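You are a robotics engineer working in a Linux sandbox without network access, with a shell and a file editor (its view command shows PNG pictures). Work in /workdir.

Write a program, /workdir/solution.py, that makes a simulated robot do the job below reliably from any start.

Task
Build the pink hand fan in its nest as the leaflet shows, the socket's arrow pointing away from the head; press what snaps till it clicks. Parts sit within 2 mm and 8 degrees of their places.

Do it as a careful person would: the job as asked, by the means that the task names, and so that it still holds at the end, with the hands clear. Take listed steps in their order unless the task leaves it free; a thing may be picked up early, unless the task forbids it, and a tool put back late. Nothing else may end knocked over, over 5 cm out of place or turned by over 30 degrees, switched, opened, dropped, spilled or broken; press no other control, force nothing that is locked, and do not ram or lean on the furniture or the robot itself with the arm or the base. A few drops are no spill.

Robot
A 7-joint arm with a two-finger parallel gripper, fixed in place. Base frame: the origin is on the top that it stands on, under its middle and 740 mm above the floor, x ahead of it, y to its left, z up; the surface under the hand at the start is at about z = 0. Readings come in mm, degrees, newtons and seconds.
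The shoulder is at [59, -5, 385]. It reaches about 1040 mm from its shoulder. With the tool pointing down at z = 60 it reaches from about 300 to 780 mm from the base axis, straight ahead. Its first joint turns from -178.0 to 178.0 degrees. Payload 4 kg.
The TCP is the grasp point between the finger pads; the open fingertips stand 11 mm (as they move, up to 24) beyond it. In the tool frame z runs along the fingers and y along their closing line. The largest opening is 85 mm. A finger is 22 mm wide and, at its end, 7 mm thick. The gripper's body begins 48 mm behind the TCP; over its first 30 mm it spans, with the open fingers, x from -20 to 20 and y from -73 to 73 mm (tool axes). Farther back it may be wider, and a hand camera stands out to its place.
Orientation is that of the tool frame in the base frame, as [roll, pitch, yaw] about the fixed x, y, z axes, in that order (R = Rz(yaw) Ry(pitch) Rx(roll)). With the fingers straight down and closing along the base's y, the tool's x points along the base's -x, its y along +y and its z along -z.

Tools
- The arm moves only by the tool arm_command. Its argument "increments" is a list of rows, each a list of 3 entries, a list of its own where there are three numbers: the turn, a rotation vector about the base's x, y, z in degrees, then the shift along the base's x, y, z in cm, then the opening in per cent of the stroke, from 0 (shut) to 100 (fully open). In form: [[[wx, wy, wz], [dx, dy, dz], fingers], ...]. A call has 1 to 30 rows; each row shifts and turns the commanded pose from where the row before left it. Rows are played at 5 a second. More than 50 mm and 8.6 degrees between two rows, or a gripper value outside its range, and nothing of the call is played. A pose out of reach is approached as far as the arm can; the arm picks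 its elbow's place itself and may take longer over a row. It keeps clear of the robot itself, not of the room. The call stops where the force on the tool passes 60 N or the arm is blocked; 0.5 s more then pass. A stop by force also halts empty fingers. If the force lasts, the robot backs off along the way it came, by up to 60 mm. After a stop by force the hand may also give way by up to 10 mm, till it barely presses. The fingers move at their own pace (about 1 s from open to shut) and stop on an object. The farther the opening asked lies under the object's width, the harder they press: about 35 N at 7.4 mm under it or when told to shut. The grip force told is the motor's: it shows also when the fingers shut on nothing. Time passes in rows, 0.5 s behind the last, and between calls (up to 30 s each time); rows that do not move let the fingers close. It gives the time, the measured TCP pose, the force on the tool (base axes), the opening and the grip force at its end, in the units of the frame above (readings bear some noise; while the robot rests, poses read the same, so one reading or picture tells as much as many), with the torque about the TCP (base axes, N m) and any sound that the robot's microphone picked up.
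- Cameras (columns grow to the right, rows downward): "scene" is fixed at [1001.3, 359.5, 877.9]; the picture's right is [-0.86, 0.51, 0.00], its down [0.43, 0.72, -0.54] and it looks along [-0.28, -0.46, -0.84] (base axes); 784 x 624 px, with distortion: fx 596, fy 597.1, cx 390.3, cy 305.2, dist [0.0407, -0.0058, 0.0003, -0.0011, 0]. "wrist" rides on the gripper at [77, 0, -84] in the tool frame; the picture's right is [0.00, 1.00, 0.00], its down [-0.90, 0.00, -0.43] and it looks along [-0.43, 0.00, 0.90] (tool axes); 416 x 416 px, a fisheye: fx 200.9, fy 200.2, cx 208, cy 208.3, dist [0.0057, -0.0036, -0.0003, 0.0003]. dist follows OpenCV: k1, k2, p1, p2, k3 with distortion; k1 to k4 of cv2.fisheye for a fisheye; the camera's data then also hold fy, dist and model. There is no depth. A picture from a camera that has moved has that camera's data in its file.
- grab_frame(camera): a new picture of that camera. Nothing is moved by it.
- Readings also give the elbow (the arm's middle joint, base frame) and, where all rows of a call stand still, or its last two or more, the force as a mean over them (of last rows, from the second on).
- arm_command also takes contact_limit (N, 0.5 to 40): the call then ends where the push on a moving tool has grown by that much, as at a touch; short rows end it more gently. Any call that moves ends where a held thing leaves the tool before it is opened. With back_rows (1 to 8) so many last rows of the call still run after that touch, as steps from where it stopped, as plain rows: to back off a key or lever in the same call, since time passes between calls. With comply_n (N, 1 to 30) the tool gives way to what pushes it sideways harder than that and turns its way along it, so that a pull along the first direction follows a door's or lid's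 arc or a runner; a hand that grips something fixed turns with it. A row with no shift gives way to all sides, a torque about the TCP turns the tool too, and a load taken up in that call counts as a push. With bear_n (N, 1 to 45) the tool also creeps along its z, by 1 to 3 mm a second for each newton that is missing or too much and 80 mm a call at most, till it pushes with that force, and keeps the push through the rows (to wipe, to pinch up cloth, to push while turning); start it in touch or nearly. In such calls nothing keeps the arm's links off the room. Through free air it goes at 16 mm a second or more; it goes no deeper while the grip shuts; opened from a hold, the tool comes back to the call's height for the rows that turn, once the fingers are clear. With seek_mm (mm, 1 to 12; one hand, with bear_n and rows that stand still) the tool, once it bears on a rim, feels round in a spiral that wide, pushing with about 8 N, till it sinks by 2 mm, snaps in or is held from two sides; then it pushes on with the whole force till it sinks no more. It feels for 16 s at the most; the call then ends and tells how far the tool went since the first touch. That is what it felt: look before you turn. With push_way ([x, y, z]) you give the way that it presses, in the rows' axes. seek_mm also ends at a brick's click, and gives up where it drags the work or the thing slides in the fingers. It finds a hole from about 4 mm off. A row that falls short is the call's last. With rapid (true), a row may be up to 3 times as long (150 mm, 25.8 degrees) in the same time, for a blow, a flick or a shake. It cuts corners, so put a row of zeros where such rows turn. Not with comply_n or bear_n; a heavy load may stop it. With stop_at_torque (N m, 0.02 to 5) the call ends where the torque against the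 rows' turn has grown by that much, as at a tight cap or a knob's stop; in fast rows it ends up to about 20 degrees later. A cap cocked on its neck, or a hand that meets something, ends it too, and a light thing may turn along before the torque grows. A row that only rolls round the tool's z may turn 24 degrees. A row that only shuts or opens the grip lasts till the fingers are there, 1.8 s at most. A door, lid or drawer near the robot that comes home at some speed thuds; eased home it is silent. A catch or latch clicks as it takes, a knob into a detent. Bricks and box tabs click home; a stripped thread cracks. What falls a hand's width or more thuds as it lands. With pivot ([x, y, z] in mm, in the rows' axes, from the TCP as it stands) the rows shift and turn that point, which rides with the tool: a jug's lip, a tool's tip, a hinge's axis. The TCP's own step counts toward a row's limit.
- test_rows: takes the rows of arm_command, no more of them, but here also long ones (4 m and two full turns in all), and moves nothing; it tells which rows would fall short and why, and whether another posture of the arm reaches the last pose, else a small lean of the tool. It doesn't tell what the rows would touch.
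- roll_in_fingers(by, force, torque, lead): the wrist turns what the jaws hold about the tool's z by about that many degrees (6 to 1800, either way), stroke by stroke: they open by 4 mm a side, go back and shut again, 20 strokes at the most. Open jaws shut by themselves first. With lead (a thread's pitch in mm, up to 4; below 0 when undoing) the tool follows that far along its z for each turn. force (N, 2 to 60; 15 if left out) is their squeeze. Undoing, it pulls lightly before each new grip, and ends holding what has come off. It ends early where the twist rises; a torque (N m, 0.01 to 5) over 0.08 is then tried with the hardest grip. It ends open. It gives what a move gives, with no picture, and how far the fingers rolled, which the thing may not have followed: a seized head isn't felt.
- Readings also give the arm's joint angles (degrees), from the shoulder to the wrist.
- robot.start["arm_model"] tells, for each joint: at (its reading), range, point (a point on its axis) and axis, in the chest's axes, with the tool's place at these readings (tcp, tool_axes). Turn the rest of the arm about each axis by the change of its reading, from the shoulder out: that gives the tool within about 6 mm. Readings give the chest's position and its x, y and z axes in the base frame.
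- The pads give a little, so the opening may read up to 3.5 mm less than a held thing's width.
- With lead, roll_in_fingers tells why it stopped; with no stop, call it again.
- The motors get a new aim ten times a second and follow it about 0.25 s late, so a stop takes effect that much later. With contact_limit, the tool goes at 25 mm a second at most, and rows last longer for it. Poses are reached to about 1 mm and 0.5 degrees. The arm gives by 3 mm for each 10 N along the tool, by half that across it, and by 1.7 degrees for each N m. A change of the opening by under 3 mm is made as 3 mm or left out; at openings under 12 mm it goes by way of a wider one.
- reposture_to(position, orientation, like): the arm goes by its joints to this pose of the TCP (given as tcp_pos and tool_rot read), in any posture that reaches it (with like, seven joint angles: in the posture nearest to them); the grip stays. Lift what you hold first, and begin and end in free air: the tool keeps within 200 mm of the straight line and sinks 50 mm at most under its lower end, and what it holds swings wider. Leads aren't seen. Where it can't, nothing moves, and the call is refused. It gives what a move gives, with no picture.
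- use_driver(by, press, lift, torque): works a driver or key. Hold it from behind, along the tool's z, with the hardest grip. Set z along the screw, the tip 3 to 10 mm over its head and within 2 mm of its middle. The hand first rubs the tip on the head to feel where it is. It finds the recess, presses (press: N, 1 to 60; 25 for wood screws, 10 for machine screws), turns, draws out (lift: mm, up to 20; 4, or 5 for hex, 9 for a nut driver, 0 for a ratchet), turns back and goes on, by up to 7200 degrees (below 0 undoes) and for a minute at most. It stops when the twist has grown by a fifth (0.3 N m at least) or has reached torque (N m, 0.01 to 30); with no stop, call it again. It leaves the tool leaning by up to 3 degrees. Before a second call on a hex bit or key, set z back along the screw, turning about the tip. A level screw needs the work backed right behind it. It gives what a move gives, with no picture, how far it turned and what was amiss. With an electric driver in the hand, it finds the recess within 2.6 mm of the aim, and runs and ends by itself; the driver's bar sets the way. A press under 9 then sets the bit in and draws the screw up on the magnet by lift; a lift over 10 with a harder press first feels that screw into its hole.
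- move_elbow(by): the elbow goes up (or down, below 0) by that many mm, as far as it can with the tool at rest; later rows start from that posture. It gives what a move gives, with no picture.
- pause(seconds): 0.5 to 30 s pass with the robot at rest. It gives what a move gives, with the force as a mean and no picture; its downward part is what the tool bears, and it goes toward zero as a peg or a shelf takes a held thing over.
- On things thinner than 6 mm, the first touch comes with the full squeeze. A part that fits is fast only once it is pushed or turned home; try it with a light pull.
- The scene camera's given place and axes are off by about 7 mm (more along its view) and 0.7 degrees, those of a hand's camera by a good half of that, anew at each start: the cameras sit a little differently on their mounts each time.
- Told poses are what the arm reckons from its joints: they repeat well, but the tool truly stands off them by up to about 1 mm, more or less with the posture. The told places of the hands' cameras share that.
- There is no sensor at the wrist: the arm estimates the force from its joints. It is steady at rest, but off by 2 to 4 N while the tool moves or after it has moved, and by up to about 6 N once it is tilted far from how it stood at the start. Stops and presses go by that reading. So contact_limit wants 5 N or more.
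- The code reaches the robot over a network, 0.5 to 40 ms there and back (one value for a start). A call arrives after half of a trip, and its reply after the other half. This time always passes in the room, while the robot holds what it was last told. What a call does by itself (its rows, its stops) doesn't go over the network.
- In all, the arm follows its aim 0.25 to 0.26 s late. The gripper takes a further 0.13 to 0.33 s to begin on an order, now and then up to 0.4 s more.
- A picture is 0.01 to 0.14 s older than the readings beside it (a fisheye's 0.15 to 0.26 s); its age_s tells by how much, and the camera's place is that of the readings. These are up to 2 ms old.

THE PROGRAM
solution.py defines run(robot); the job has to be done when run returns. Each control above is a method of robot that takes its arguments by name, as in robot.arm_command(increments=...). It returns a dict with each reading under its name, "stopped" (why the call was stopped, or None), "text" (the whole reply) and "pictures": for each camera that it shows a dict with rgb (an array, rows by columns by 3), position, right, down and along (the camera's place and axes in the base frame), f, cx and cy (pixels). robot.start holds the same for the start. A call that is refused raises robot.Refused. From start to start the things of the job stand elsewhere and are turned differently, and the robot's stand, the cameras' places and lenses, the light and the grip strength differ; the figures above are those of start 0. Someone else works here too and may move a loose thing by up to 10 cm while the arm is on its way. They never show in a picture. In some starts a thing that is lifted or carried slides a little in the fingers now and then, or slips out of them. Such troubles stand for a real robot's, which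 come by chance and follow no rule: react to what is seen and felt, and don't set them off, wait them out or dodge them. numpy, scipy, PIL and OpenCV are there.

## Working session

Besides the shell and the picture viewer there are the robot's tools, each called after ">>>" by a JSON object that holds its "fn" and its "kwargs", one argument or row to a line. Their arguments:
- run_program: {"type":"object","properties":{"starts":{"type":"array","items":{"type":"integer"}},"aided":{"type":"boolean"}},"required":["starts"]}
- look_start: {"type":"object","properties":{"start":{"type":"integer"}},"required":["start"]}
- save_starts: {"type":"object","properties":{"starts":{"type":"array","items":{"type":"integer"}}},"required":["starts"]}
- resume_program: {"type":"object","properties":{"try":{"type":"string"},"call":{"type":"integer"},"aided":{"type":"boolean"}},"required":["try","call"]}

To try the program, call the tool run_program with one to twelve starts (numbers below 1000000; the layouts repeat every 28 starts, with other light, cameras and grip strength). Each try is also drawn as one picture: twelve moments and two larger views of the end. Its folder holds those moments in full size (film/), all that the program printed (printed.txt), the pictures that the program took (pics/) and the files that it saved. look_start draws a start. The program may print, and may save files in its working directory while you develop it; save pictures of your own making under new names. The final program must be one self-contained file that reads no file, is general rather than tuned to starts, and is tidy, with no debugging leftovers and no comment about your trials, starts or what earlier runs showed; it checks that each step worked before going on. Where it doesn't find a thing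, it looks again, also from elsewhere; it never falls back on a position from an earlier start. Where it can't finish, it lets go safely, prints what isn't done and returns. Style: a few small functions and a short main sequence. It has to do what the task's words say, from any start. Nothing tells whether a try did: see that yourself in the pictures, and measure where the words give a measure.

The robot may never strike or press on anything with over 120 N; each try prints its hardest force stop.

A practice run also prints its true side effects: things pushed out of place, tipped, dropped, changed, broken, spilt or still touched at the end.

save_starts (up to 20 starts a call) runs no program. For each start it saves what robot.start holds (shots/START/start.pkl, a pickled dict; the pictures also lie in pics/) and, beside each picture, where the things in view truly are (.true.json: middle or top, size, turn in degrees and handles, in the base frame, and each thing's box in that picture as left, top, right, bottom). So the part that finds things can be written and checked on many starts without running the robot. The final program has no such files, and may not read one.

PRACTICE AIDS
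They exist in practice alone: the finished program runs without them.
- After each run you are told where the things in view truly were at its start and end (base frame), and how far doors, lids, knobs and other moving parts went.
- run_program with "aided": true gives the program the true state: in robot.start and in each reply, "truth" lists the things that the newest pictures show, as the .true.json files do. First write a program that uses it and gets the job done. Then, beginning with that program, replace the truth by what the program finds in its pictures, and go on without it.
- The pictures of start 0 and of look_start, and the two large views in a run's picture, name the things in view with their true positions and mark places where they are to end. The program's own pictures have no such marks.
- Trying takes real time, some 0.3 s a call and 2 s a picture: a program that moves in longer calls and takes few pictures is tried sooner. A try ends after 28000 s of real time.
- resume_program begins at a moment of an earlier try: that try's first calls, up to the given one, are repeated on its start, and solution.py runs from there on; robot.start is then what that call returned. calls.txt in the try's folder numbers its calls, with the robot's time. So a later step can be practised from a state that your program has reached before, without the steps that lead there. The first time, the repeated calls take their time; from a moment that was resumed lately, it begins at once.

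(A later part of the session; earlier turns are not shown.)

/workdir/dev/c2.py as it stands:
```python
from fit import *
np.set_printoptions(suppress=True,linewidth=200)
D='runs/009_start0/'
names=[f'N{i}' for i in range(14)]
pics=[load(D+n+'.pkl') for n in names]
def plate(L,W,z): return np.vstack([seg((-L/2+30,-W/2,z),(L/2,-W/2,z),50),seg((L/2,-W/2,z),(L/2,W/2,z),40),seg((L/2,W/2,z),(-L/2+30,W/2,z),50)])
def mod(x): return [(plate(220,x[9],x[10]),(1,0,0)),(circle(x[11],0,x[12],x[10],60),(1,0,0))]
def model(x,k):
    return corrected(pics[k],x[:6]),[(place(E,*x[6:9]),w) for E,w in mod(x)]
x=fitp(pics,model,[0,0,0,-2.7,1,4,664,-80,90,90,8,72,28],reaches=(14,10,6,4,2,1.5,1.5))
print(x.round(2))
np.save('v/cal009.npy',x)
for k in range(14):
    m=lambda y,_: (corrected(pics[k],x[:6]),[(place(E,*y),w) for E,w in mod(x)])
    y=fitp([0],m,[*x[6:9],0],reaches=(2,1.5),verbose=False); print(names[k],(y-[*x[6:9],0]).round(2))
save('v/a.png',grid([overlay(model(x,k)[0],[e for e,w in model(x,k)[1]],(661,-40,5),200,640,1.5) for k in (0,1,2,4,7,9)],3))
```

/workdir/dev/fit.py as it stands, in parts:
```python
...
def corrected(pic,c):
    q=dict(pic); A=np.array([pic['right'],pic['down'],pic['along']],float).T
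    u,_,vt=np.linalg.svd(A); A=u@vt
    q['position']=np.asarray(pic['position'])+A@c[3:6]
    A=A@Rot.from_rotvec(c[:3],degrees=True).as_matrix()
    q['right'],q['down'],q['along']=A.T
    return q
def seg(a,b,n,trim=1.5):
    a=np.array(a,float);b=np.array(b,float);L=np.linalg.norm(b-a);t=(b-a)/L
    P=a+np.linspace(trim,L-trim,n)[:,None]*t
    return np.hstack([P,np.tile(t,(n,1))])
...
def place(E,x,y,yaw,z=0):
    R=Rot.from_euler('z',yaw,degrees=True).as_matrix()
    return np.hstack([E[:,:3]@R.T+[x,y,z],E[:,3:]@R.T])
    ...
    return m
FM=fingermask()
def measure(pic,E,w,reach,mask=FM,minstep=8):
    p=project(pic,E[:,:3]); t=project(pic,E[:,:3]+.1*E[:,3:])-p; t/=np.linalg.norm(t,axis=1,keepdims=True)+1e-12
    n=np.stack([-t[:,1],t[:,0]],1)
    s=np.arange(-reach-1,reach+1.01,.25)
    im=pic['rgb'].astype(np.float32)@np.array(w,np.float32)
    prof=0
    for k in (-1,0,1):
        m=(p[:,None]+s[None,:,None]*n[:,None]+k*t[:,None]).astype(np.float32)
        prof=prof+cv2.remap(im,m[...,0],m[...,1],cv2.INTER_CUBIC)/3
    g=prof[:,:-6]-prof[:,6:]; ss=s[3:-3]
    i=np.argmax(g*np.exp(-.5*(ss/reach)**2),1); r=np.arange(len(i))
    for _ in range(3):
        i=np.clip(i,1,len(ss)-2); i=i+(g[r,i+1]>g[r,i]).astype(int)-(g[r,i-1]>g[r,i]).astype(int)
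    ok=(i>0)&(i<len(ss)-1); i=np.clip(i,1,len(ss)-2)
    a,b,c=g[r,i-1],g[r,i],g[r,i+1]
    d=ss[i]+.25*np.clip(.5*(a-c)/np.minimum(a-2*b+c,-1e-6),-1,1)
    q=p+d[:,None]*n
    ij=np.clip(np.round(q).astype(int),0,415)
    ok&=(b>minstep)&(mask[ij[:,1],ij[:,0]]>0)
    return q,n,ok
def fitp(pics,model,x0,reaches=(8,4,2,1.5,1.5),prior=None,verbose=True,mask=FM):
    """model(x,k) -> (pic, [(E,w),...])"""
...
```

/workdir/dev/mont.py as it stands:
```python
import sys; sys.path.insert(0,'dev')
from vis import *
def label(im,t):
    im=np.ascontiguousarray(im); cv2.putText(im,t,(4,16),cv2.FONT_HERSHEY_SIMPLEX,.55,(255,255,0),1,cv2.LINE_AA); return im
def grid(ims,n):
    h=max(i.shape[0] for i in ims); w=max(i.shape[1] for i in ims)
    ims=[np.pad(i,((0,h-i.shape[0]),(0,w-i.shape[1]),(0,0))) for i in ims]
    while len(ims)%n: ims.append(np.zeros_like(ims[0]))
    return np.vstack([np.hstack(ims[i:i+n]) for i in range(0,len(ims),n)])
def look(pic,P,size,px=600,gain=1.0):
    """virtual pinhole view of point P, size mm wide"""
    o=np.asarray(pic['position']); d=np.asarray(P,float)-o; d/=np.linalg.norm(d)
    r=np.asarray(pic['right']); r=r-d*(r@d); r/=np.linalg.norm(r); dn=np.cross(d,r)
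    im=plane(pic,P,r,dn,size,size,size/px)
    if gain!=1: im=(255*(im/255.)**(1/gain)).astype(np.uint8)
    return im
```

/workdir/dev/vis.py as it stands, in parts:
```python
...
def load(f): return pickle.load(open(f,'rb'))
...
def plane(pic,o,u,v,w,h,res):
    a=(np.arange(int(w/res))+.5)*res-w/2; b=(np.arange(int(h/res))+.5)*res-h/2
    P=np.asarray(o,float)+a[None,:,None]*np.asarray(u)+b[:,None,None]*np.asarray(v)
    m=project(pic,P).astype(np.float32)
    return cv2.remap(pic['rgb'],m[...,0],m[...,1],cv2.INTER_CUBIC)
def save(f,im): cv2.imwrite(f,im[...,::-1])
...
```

>>> {"fn": "run_program", "kwargs": {
  "starts": [0],
  "aided": true
}}

```text
start 0: the program ran to its end; ended at 143 s after 137 calls; force stops 0; side effects: none; picture: runs/009_start0/film.png
truly, at the start (base frame, mm): ribbed handle shell middle [688.0, -318.0, 11.0], turned 93.0 degrees; charging socket block middle [693.0, -428.0, 14.0], turned 93.0 degrees; fan battery cell middle [514.0, -111.0, 9.0], turned 78.0 degrees; switch board middle [618.0, -277.0, 10.0], turned 93.0 degrees; head housing middle [778.0, 170.0, 31.0], turned 94.0 degrees; small motor middle [787.0, 266.0, 19.0], turned 94.0 degrees; front grille middle [649.0, 149.0, 8.0], turned 94.0 degrees; cell clip middle [621.0, -347.0, 11.0], turned 93.0 degrees; button cap middle [624.0, -416.0, 10.0], turned 93.0 degrees; loose impeller middle [723.0, 248.0, 12.0], turned 94.0 degrees; display cap middle [714.0, 156.0, 8.0], turned 94.0 degrees; front ring middle [640.0, 239.0, 9.0], turned 94.0 degrees; handle cover middle [556.0, -349.0, 13.0], turned 93.0 degrees; hand fan leaflet middle [341.0, -136.0, 133.0], turned 89.0 degrees; handle parts tray middle [624.0, -346.0, 7.0], turned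 93.0 degrees
truly, at the end (base frame, mm): ribbed handle shell middle [688.0, -318.0, 11.0], turned 93.0 degrees; charging socket block middle [693.0, -428.0, 14.0], turned 93.0 degrees; fan battery cell middle [514.0, -111.0, 9.0], turned 78.0 degrees; switch board middle [618.0, -277.0, 10.0], turned 93.0 degrees; head housing middle [778.0, 170.0, 31.0], turned 94.0 degrees; small motor middle [787.0, 266.0, 19.0], turned 94.0 degrees; front grille middle [649.0, 149.0, 8.0], turned 94.0 degrees; cell clip middle [621.0, -347.0, 11.0], turned 93.0 degrees; button cap middle [624.0, -416.0, 10.0], turned 93.0 degrees; loose impeller middle [723.0, 248.0, 12.0], turned 94.0 degrees; display cap middle [714.0, 156.0, 8.0], turned 94.0 degrees; front ring middle [640.0, 239.0, 9.0], turned 94.0 degrees; handle cover middle [556.0, -349.0, 13.0], turned 93.0 degrees; head parts tray middle [711.0, 198.0, 7.0], turned 94.0 degrees; boxed wrist strap middle [334.0, 246.0, 14.0], turned 90.0 degrees; boxed wrist strap middle [336.0, 297.0, 14.0], turned 89.0 degrees
9.8, -0.1, 90.1] F [1.0, 0.5, 1.0] gap 85.1 0.1 j3,7 -6.9 124.9 []
H9 t 81.8 [623.5, -455.0, 40.0] [-179.7, 24.9, 90.0] F [0.4, -0.3, 0.8] gap 85.1 0.1 j3,7 11.1 106.2 []
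H10 t 84.6 [689.3, -465.4, 40.6] [-179.8, 24.9, 90.0] F [-1.2, 0.0, 1.1] gap 85.1 0.0 j3,7 9.1 109.8 []
H11 t 88.0 [559.1, -385.5, 44.3] [-180.0, 25.0, 90.0] F [-0.7, 0.0, 1.5] gap 85.1 0.1 j3,7 15.0 96.7 []
H12 t 90.6 [555.3, -396.7, 44.3] [179.8, 0.0, 90.0] F [-1.5, 2.1, -0.1] gap 85.1 0.0 j3,7 -9.5 122.5 []
H13 too far 724.1684549313339
H14 too far 744.0022207264939
H15 too far 745.4634853087834
H16 too far 752.3607452771316
H17 too far 724.7177436276269
H18 t 95.4 [554.4, -280.5, 42.8] [179.8, 25.0, -0.2] F [-0.6, 1.1, 0.4] gap 85.1 0.1 j3,7 18.3 28.3 []
H19 t 97.4 [553.8, -340.3, 42.4] [-180.0, 25.1, -0.1] F [-0.2, 1.8, 2.2] gap 85.1 0.1 j3,7 18.8 31.7 []
H20 t 99.3 [514.6, -339.9, 43.2] [179.9, 24.9, -0.2] F [-1.9, 0.7, 0.7] gap 85.1 0.1 j3,7 18.7 33.9 []
H21 t 104.1 [660.5, -326.8, 81.5] [179.9, 0.1, 90.1] F [-0.6, -0.7, -1.9] gap 85.1 0.1 j3,7 -5.6 116.2 []
G0 t 109.6 [648.8, 71.2, 36.8] [179.9, 0.2, 90.1] F [-1.4, 0.5, 1.6] gap 85.1 0.1 j3,7 -2.5 80.9 []
G1 t 112.2 [649.0, 104.7, 35.6] [-179.9, 24.8, 90.1] F [0.6, -0.9, 2.6] gap 85.1 0.1 j3,7 13.3 61.1 []
G2 t 115.3 [639.1, 162.5, 34.6] [-179.9, 0.0, 90.3] F [0.0, 0.0, 0.5] gap 85.1 0.1 j3,7 -0.8 74.1 []
G3 t 117.7 [640.2, 195.1, 35.6] [179.7, 24.8, 89.7] F [0.3, -0.2, 0.5] gap 85.1 0.1 j3,7 13.5 56.2 []
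G4 t 121.8 [602.4, 200.1, 90.1] [-179.9, -0.1, 0.0] F [-0.3, -1.1, -0.1] gap 85.1 0.1 j3,7 19.8 -4.2 []
G5 t 124.5 [636.4, 155.6, 35.6] [180.0, 0.1, 0.1] F [0.2, 0.7, -0.9] gap 85.1 0.0 j3,7 18.1 0.3 []
G6 t 126.8 [644.8, 247.4, 39.8] [179.8, 0.1, 0.1] F [-1.8, -0.6, 0.8] gap 85.1 0.1 j3,7 19.4 -10.1 []
G7 too far 763.2205304750116
G8 t 128.8 [709.6, 266.0, 45.8] [180.0, 0.2, 0.1] F [-1.1, 1.8, 0.5] gap 85.1 0.1 j3,7 20.4 -14.9 []
G9 t 130.8 [712.1, 229.6, 91.0] [-179.8, 0.1, 0.1] F [-0.2, 0.1, 0.8] gap 85.1 0.1 j3,7 20.0 -11.1 []
G10 t 132.9 [701.0, 180.7, 60.8] [-179.8, 0.0, 0.1] F [-1.0, 2.0, 1.4] gap 85.1 0.1 j3,7 20.7 -4.5 []
G11 t 134.7 [731.4, 179.2, 79.3] [180.0, 0.2, 0.1] F [0.2, -1.8, 1.2] gap 85.1 0.0 j3,7 21.4 -6.6 []
G12 t 137.5 [701.8, 139.3, 75.0] [-179.9, 0.1, 0.1] F [0.9, -0.2, -0.7] gap 85.1 0.1 j3,7 20.3 -0.9 []
G13 t 139.5 [673.4, 178.8, 65.4] [180.0, 0.0, 0.1] F [-0.1, -0.5, 1.1] gap 85.1 0.0 j3,7 19.9 -3.7 []
G14 t 141.6 [700.6, 214.5, 70.0] [179.9, 0.1, 0.2] F [1.2, 0.2, 0.4] gap 85.1 0.1 j3,7 20.5 -8.6 []
```

```bash
cd /workdir; grep -E "far|reach|ringtop" runs/009_start0/printed.txt | cut -c1-190; sed -i 's/007_start0/009_start0/; s/cal007/cal009/' dev/c2.py; python3 dev/c2.py
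```

```text
ringtop t 59.5 [664.4, 19.1, 45.6] [179.8, 0.1, 90.1] F [-0.2, 0.0, 1.5] gap 0.0 28.0 j3,7 -0.9 87.5 ["stopped in row 14: the force on the tool changed by as much as was asked; the commanded
H3 too far 733.3302462056232
H4 too far 760.2455195527298
H13 too far 724.1684549313339
H14 too far 744.0022207264939
H15 too far 745.4634853087834
H16 too far 752.3607452771316
H17 too far 724.7177436276269
G7 too far 763.2205304750116
med|res| ['0.26(127)', '0.16(200)', '0.21(195)', '0.14(200)', '0.11(193)', '0.18(188)', '0.20(196)', '0.22(178)', '0.36(161)', '0.27(146)', '0.15(200)', '0.11(189)', '0.21(181)', '0.11(200)']
[ -0.28   0.25   0.    -2.89   1.49   6.5  664.66 -81.21  90.02  90.89   7.1   64.72  28.74]
N0 [ 0.21  0.14 -0.02 -0.17]
N1 [-0.04 -0.15 -0.    0.02]
N2 [-0.1   0.29 -0.01  0.41]
N3 [-0.12  0.15  0.01 -0.02]
N4 [-0.01 -0.11  0.01 -0.07]
N5 [ 0.14  0.22 -0.02 -0.12]
N6 [-0.04 -0.02  0.18 -0.23]
N7 [ 0.44 -0.22  0.1   0.28]
N8 [-0.07 -0.53  0.17 -0.5 ]
N9 [0.43 0.11 0.24 0.17]
N10 [-0.11  0.23  0.   -0.23]
N11 [-0.11 -0.04 -0.13  0.13]
N12 [ 0.04  0.33 -0.12 -0.22]
N13 [ 0.   -0.05 -0.01 -0.13]
```

```bash
cd /workdir; sed -i "s|im=pic\['rgb'\].astype(np.float32)@np.array(w,np.float32)|im=(255*(pic['rgb'].astype(np.float32)/255)**GAMMA[0])@np.array(w,np.float32)|; s|^FM=fingermask()|FM=fingermask(); GAMMA=[2.2]|" dev/fit.py; python3 dev/c2.py; python3 - <<'EOF'
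import sys; sys.path.insert(0,'dev')
from fit import *
p=load('runs/009_start0/N1.pkl'); im=p['rgb']
np.set_printoptions(linewidth=220)
print(im[100:104,135:155].mean(0).round().T)
print(im[100:104,262:282].mean(0).round().T)
p=load('runs/009_start0/H6.pkl'); save('v/a.png',cv2.resize(p['rgb'][60:200,130:290],None,fx=8,fy=8,interpolation=cv2.INTER_NEAREST))
EOF
```

```text
med|res| ['0.24(128)', '0.14(200)', '0.16(185)', '0.13(200)', '0.14(192)', '0.17(185)', '0.18(199)', '0.26(176)', '0.32(161)', '0.28(138)', '0.19(200)', '0.12(189)', '0.20(178)', '0.11(200)']
[ -0.31   0.25  -0.01  -2.88   1.32   6.65 664.66 -81.39  90.04  90.42   6.85  64.91  28.5 ]
N0 [ 0.17  0.07 -0.02 -0.05]
N1 [-0.04 -0.11  0.01  0.08]
N2 [-0.08  0.27 -0.01  0.37]
N3 [-0.13  0.18  0.01 -0.38]
N4 [-0.02 -0.12  0.03  0.05]
N5 [ 0.14  0.25 -0.02 -0.22]
N6 [-0.05 -0.02  0.14 -0.22]
N7 [ 0.48 -0.24  0.06  0.28]
N8 [-0.06 -0.62  0.09 -0.44]
N9 [0.49 0.06 0.24 0.26]
N10 [-0.14  0.25 -0.02 -0.24]
N11 [-0.08 -0.01 -0.13  0.01]
N12 [ 0.05  0.32 -0.1  -0.27]
N13 [ 0.02 -0.03 -0.02 -0.08]
[[ 73.  71.  70.  68.  66.  66.  66.  66.  66.  65.  64.  64.  61.  60.  58.  54.  75. 163. 234. 244.]
 [ 97.  96.  95.  92.  90.  90.  90.  90.  89.  87.  86.  85.  81.  78.  74.  68.  86. 170. 240. 250.]
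 [ 89.  88.  86.  84.  82.  82.  83.  82.  82.  80.  79.  78.  74.  72.  69.  63.  82. 167. 237. 247.]]
[[120. 190. 251. 255. 254. 255. 255. 255. 255. 255. 255. 255. 255. 255. 254. 255. 255. 254. 255. 244.]
 [122. 192. 251. 255. 255. 255. 255. 255. 255. 255. 255. 255. 255. 255. 255. 255. 255. 255. 255. 247.]
 [124. 194. 252. 255. 255. 255. 254. 254. 254. 254. 255. 255. 255. 255. 255. 255. 255. 254. 255. 246.]]
```

View /workdir/v/a.png

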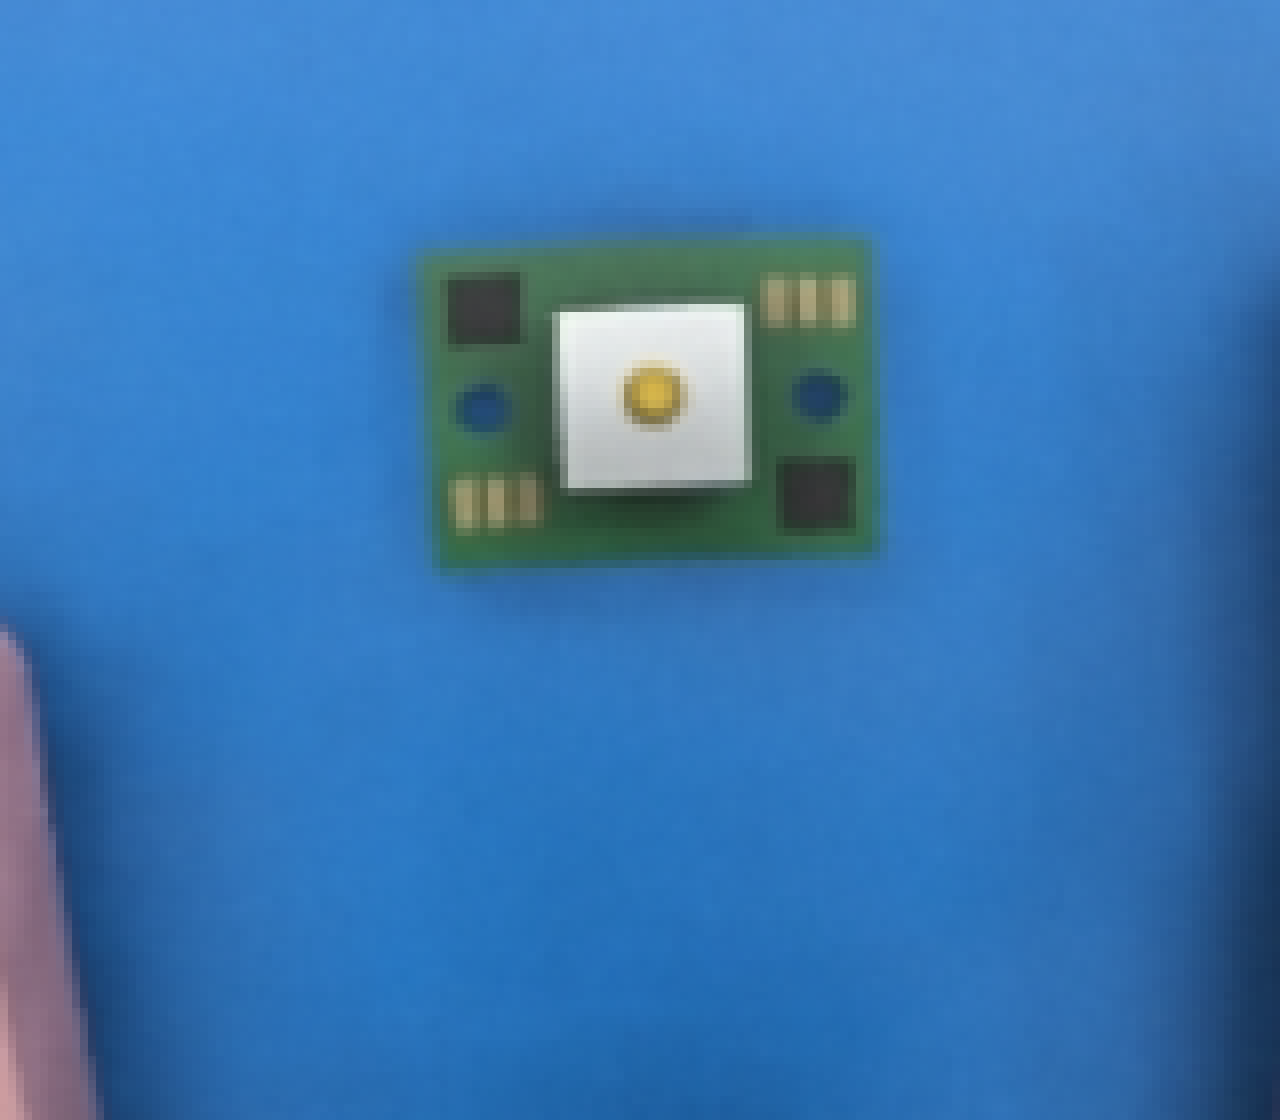

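```bash
cd /workdir; cat >> dev/fit.py <<'EOF'
def rrect(L,W,r,z,step=2.0,inner=False):
    out=[]
    for k,(sx,sy) in enumerate([(1,1),(-1,1),(-1,-1),(1,-1)]):
        a=np.radians(90*k+np.linspace(10,80,4)); cx,cy=sx*(L/2-r),sy*(W/2-r)
        if r>1: out.append(np.stack([cx+r*np.cos(a),cy+r*np.sin(a),z+0*a,-np.sin(a),np.cos(a),0*a],1))
    nx=int(round(round(L,-1)/step))+2; ny=int(round(round(W,-1)/step))+2
    out+= [seg((-L/2+r,-W/2,z),(L/2-r,-W/2,z),nx,1),seg((L/2,-W/2+r,z),(L/2,W/2-r,z),ny,1),seg((L/2-r,W/2,z),(-L/2+r,W/2,z),nx,1),seg((-L/2,W/2-r,z),(-L/2,-W/2+r,z),ny,1)]
    E=np.vstack(out)
    if inner: E[:,3:]*=-1
    return E
def ortho(pic,pose,z,x0,x1,y0,y1,res=.08,gain=1.0,step=5):
    x,y,yaw,z0=pose; c,s=np.cos(np.radians(yaw)),np.sin(np.radians(yaw)); u=np.array([c,s,0]); v=np.array([s,-c,0])
    o=np.array([x,y,z0+z])+u*(x0+x1)/2-v*(y0+y1)/2
    im=plane(pic,o,u,v,x1-x0,y1-y0,res)
    im=np.ascontiguousarray((255*(im/255.)**(1/gain)).astype(np.uint8)); ov=im.copy()
    for X in np.arange(np.ceil(x0/step)*step,x1,step):
        i=int((X-x0)/res); cv2.line(ov,(i,0),(i,im.shape[0]),(255,255,0),1); cv2.putText(im,f'{X:g}',(i+2,im.shape[0]-4),0,.45,(255,255,255),1,cv2.LINE_AA); cv2.putText(ov,f'{X:g}',(i+2,im.shape[0]-4),0,.45,(255,255,255),1,cv2.LINE_AA)
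    for Y in np.arange(np.ceil(y0/step)*step,y1,step):
        i=int((y1-Y)/res); cv2.line(ov,(0,i),(im.shape[1],i),(255,255,0),1); cv2.putText(im,f'{Y:g}',(2,i-2),0,.45,(255,255,255),1,cv2.LINE_AA); cv2.putText(ov,f'{Y:g}',(2,i-2),0,.45,(255,255,255),1,cv2.LINE_AA)
    return cv2.addWeighted(im,.7,ov,.3,0)
EOF
cat > dev/c4.py <<'EOF'
from fit import *
np.set_printoptions(suppress=True,linewidth=200)
D='runs/009_start0/'; cal=np.load('v/cal009.npy')[:6]
names=['H0','H1','H2','H10','H18','H19','H21','H5','H7']
pics=[corrected(load(D+n+'.pkl'),cal) for n in names]
def mod(L,W,r):
    E=rrect(L,W,r,13); return E[(abs(E[:,0])<55)|(abs(E[:,1])>11)]
def model(x,k): return pics[k],[(place(mod(*x[4:7]),*x[:4]),(1,0,0))]
x=fitp(pics,model,[688,-318,93,4,120,40,6],reaches=(6,4,2,1.5)); print(x.round(2))
poses={}
for k,n in enumerate(names):
    y=fitp([0],lambda y,_:(pics[k],[(place(mod(120,40,x[6]),*y),(1,0,0))]),x[:4],reaches=(3,2,1.5),verbose=False); print(n,y.round(2)); poses[n]=y
pickle.dump(poses,open('v/shellposes.pkl','wb'))
save('v/a.png',np.vstack([label(ortho(pics[k],poses[names[k]],13,-66,66,-24,24,.07),names[k]) for k in (0,2,1)]))
EOF
python3 dev/c4.py
```

```text
Traceback (most recent call last):
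  File "/workdir/dev/c4.py", line 9, in <module>
    x=fitp(pics,model,[688,-318,93,4,120,40,6],reaches=(6,4,2,1.5)); print(x.round(2))
  File "/workdir/dev/fit.py", line 64, in fitp
    r=least_squares(res,x,loss='cauchy',f_scale=max(.25,reach/8)); x=r.x
  File "/workdir/dev/fit.py", line 59, in res
    pic,Es=model(x,k)
           ~~~~~^^^^^
  File "/workdir/dev/c4.py", line 8, in model
    def model(x,k): return pics[k],[(place(mod(*x[4:7]),*x[:4]),(1,0,0))]
                                           ~~~^^^^^^^^^
  File "/workdir/dev/c4.py", line 7, in mod
    E=rrect(L,W,r,13); return E[(abs(E[:,0])<55)|(abs(E[:,1])>11)]
  File "/workdir/dev/fit.py", line 81, in rrect
    out+= [seg((-L/2+r,-W/2,z),(L/2-r,-W/2,z),nx,1),seg((L/2,-W/2+r,z),(L/2,W/2-r,z),ny,1),seg((L/2-r,W/2,z),(-L/2+r,W/2,z),nx,1),seg((-L/2,W/2-r,z),(-L/2,-W/2+r,z),ny,1)]
                                                    ~~~^^^^^^^^^^^^^^^^^^^^^^^^^^^^^^^^^^^
  File "/workdir/dev/fit.py", line 14, in seg
    P=a+np.linspace(trim,L-trim,n)[:,None]*t
        ~~~~~~~~~~~^^^^^^^^^^^^^^^
ValueError: Number of samples, -313, must be non-negative.
```

View /workdir/v/a.png

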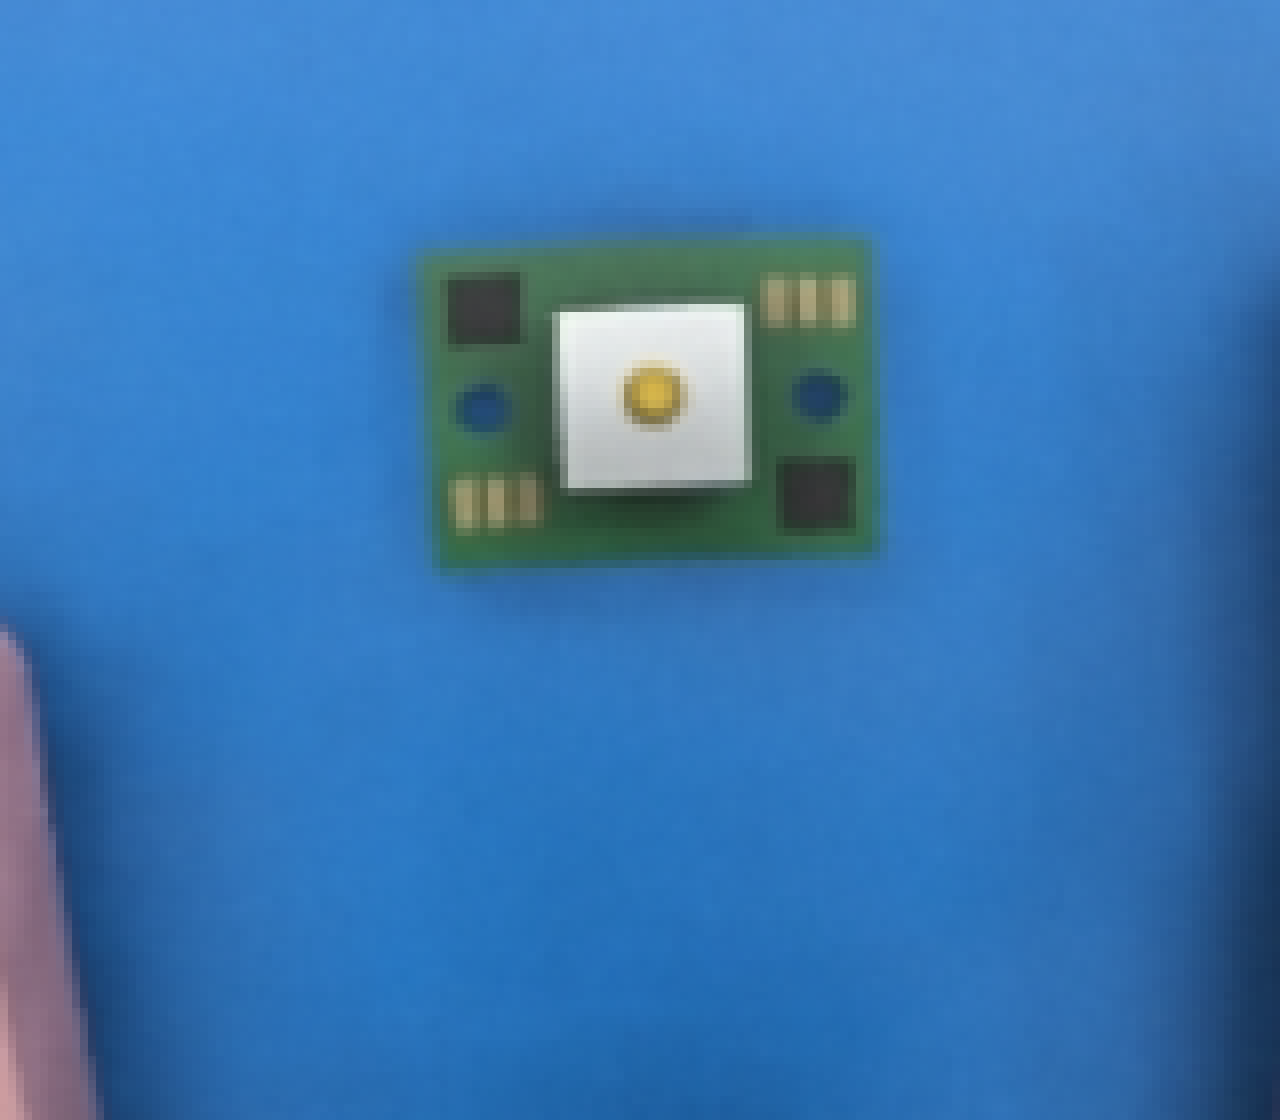

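```bash
cd /workdir; ls; ls dev v runs; cat dev/base.py; cat dev/vis.py; cat dev/mont.py
```

```text
dev
pics
runs
shots
solution.py
start0
v
dev:
base.py
c1.py
c2.py
c3.py
c4.py
e1.py
e2.py
e3.py
e4.py
e5.py
fit.py
mont.py
vis.py

runs:
002_start1
004_start0
005_start0
006_start0
007_start0
008_start0
009_start0

v:
L.png
L0_-140.png
L0_0.png
L0_140.png
L1_-140.png
L1_0.png
L1_140.png
L2_-140.png
L2_0.png
L2_140.png
Lall.png
Lrow0.png
Lrow1.png
Lrow2.png
a.png
b.png
c.png
cal005.npy
cal007.npy
cal009.npy
m0.png
m1.png
m2.png
m3.png
m4.png
import time, pickle
import numpy as np, cv2
from scipy.spatial.transform import Rotation as Rot
Z3=[0,0,0]
def rot_of(r): return Rot.from_euler('xyz', r['tool_rot'], degrees=True)
def down(yaw, tilt=0.0):
    """tool pointing down, tool x (camera side) toward azimuth yaw; tilt>0 lowers the camera"""
    return Rot.from_euler('z', yaw, degrees=True) * Rot.from_euler('y', tilt, degrees=True) * Rot.from_euler('x', 180, degrees=True)
def tipz(gap): return float(np.interp(gap,[0,12.5,26,42.2,53,64.4,75,85],[23.8,23.9,23.6,21.9,20.1,17.5,14.5,10.8]))
def span(p,R): return np.linalg.norm(np.array(p)-R.apply([0,0,309.5])-[60,0,385])
class Arm:
    def __init__(s, robot):
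        s.r = robot; s.last = robot.start; s.grip = robot.start['finger_gap']/.851; s.sync()
    def sync(s): s.ap=s.p; s.aR=s.R; s.n=1
    @property
    def p(s): return np.array(s.last['tcp_pos'], float)
    @property
    def R(s): return rot_of(s.last)
    def cmd(s, rows, **k):
        s.last = s.r.arm_command(increments=rows, **k)
        for w,d,g in rows:
            s.ap=s.ap+10*np.array(d); s.aR=Rot.from_rotvec(w,degrees=True)*s.aR
        if s.last['stopped'] or 'bear_n' in k or 'out of reach' in s.last['text']: s.sync()
        return s.last
    def go(s, p=None, R=None, grip=None, step=40., astep=8., turn=None, hold=0, learn=True, **k):
        p = s.ap if p is None else np.array(p, float)
        w = np.zeros(3) if R is None else (R * s.aR.inv()).as_rotvec(degrees=True)
        if turn is not None: w = np.array([0, 0, turn], float)
        if grip is not None: s.grip = grip
        s.grip=min(s.grip,100)
        d = p - s.ap
        n = max(1, int(np.ceil(np.linalg.norm(d) / step)), int(np.ceil(np.linalg.norm(w) / astep)))
        rows = [[list(w / n), list(d / n / 10), s.grip]] * n + [[Z3, Z3, s.grip]] * hold
        for i in range(0, len(rows), 30):
            s.cmd(rows[i:i + 30], **k)
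            if s.last['stopped']: break
        if learn and not k and not s.last['stopped']:
            s.n=min(s.n+1,8); s.ap=s.ap+(s.p-s.ap)/s.n; s.aR=Rot.from_rotvec((s.R*s.aR.inv()).as_rotvec()/s.n)*s.aR
        return s.last
    def posture(s,p,yaw):
        az=np.degrees(np.arctan2(p[1],p[0]-60))
        s.last=s.r.reposture_to(position=list(p),orientation=[180,0,yaw],like=[az,40,0,80,0,60,(yaw-az+180)%360-180]); s.sync()
    def show(s, tag=''):
        l = s.last
        extra=[x for x in l['text'].split('\n') if not x.startswith(('time','tcp','tool_rot','ft_force','moment','finger','grasp','joint','elbow','chest'))]
        print(tag, 't', l['time'], l['tcp_pos'], l['tool_rot'], 'F', l['ft_force'], 'gap', l['finger_gap'], l['grasp_force'], 'j3,7', l['joint angles'][2],l['joint angles'][6], [e[:150] for e in extra])
    def snap(s, name, cam='wrist'):
        s.last=s.r.pause(seconds=.6)
        r = s.r.grab_frame(camera=cam); pic = dict(r['pictures'][cam])
        pic['tcp'] = s.p; pic['rot'] = s.last['tool_rot']; pic['gap'] = s.last['finger_gap']
        if 'truth' in r: pic['truth'] = r['truth']
        pickle.dump(pic, open(f'{name}.pkl', 'wb'))
        return pic
import numpy as np, cv2, pickle
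def load(f): return pickle.load(open(f,'rb'))
def project(pic, P):
    P=np.asarray(P,float); d=P-np.asarray(pic['position'])
    x=d@np.asarray(pic['right']); y=d@np.asarray(pic['down']); z=d@np.asarray(pic['along'])
    k=pic['dist']
    if pic['model']=='fisheye':
        r=np.hypot(x,y)+1e-9; th=np.arctan2(r,z); t2=th*th
        s=th*(1+t2*(k[0]+t2*(k[1]+t2*(k[2]+t2*k[3]))))/r
        u,v=x*s,y*s
    else:
        x=x/z;y=y/z;r2=x*x+y*y; s=1+r2*(k[0]+r2*(k[1]+r2*k[4]))
        u=x*s+2*k[2]*x*y+k[3]*(r2+2*x*x); v=y*s+k[2]*(r2+2*y*y)+2*k[3]*x*y
    return np.stack([pic['cx']+pic['f']*u,pic['cy']+pic['fy']*v],-1)
def plane(pic,o,u,v,w,h,res):
    a=(np.arange(int(w/res))+.5)*res-w/2; b=(np.arange(int(h/res))+.5)*res-h/2
    P=np.asarray(o,float)+a[None,:,None]*np.asarray(u)+b[:,None,None]*np.asarray(v)
    m=project(pic,P).astype(np.float32)
    return cv2.remap(pic['rgb'],m[...,0],m[...,1],cv2.INTER_CUBIC)
def save(f,im): cv2.imwrite(f,im[...,::-1])
def rays(pic, uv):
    uv=np.asarray(uv,float); u=(uv[...,0]-pic['cx'])/pic['f']; v=(uv[...,1]-pic['cy'])/pic['fy']; k=pic['dist']
    if pic['model']=='fisheye':
        rd=np.hypot(u,v)+1e-12; th=rd.copy()
        for _ in range(6):
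            t2=th*th; th=rd/(1+t2*(k[0]+t2*(k[1]+t2*(k[2]+t2*k[3]))))
        x,y,z=u/rd*np.sin(th),v/rd*np.sin(th),np.cos(th)
    else:
        x,y=u.copy(),v.copy()
        for _ in range(8):
            r2=x*x+y*y; s=1+r2*(k[0]+r2*(k[1]+r2*k[4]))
            x,y=(u-2*k[2]*x*y-k[3]*(r2+2*x*x))/s,(v-k[2]*(r2+2*y*y)-2*k[3]*x*y)/s
        z=np.ones_like(x)
    d=x[...,None]*np.asarray(pic['right'])+y[...,None]*np.asarray(pic['down'])+z[...,None]*np.asarray(pic['along'])
    return d/np.linalg.norm(d,axis=-1,keepdims=True)
def onplane(pic,uv,z):
    d=rays(pic,uv); o=np.asarray(pic['position']); return o+d*((z-o[2])/d[...,2])[...,None]
import sys; sys.path.insert(0,'dev')
from vis import *
def label(im,t):
    im=np.ascontiguousarray(im); cv2.putText(im,t,(4,16),cv2.FONT_HERSHEY_SIMPLEX,.55,(255,255,0),1,cv2.LINE_AA); return im
def grid(ims,n):
    h=max(i.shape[0] for i in ims); w=max(i.shape[1] for i in ims)
    ims=[np.pad(i,((0,h-i.shape[0]),(0,w-i.shape[1]),(0,0))) for i in ims]
    while len(ims)%n: ims.append(np.zeros_like(ims[0]))
    return np.vstack([np.hstack(ims[i:i+n]) for i in range(0,len(ims),n)])
def look(pic,P,size,px=600,gain=1.0):
    """virtual pinhole view of point P, size mm wide"""
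    o=np.asarray(pic['position']); d=np.asarray(P,float)-o; d/=np.linalg.norm(d)
    r=np.asarray(pic['right']); r=r-d*(r@d); r/=np.linalg.norm(r); dn=np.cross(d,r)
    im=plane(pic,P,r,dn,size,size,size/px)
    if gain!=1: im=(255*(im/255.)**(1/gain)).astype(np.uint8)
    return im
```

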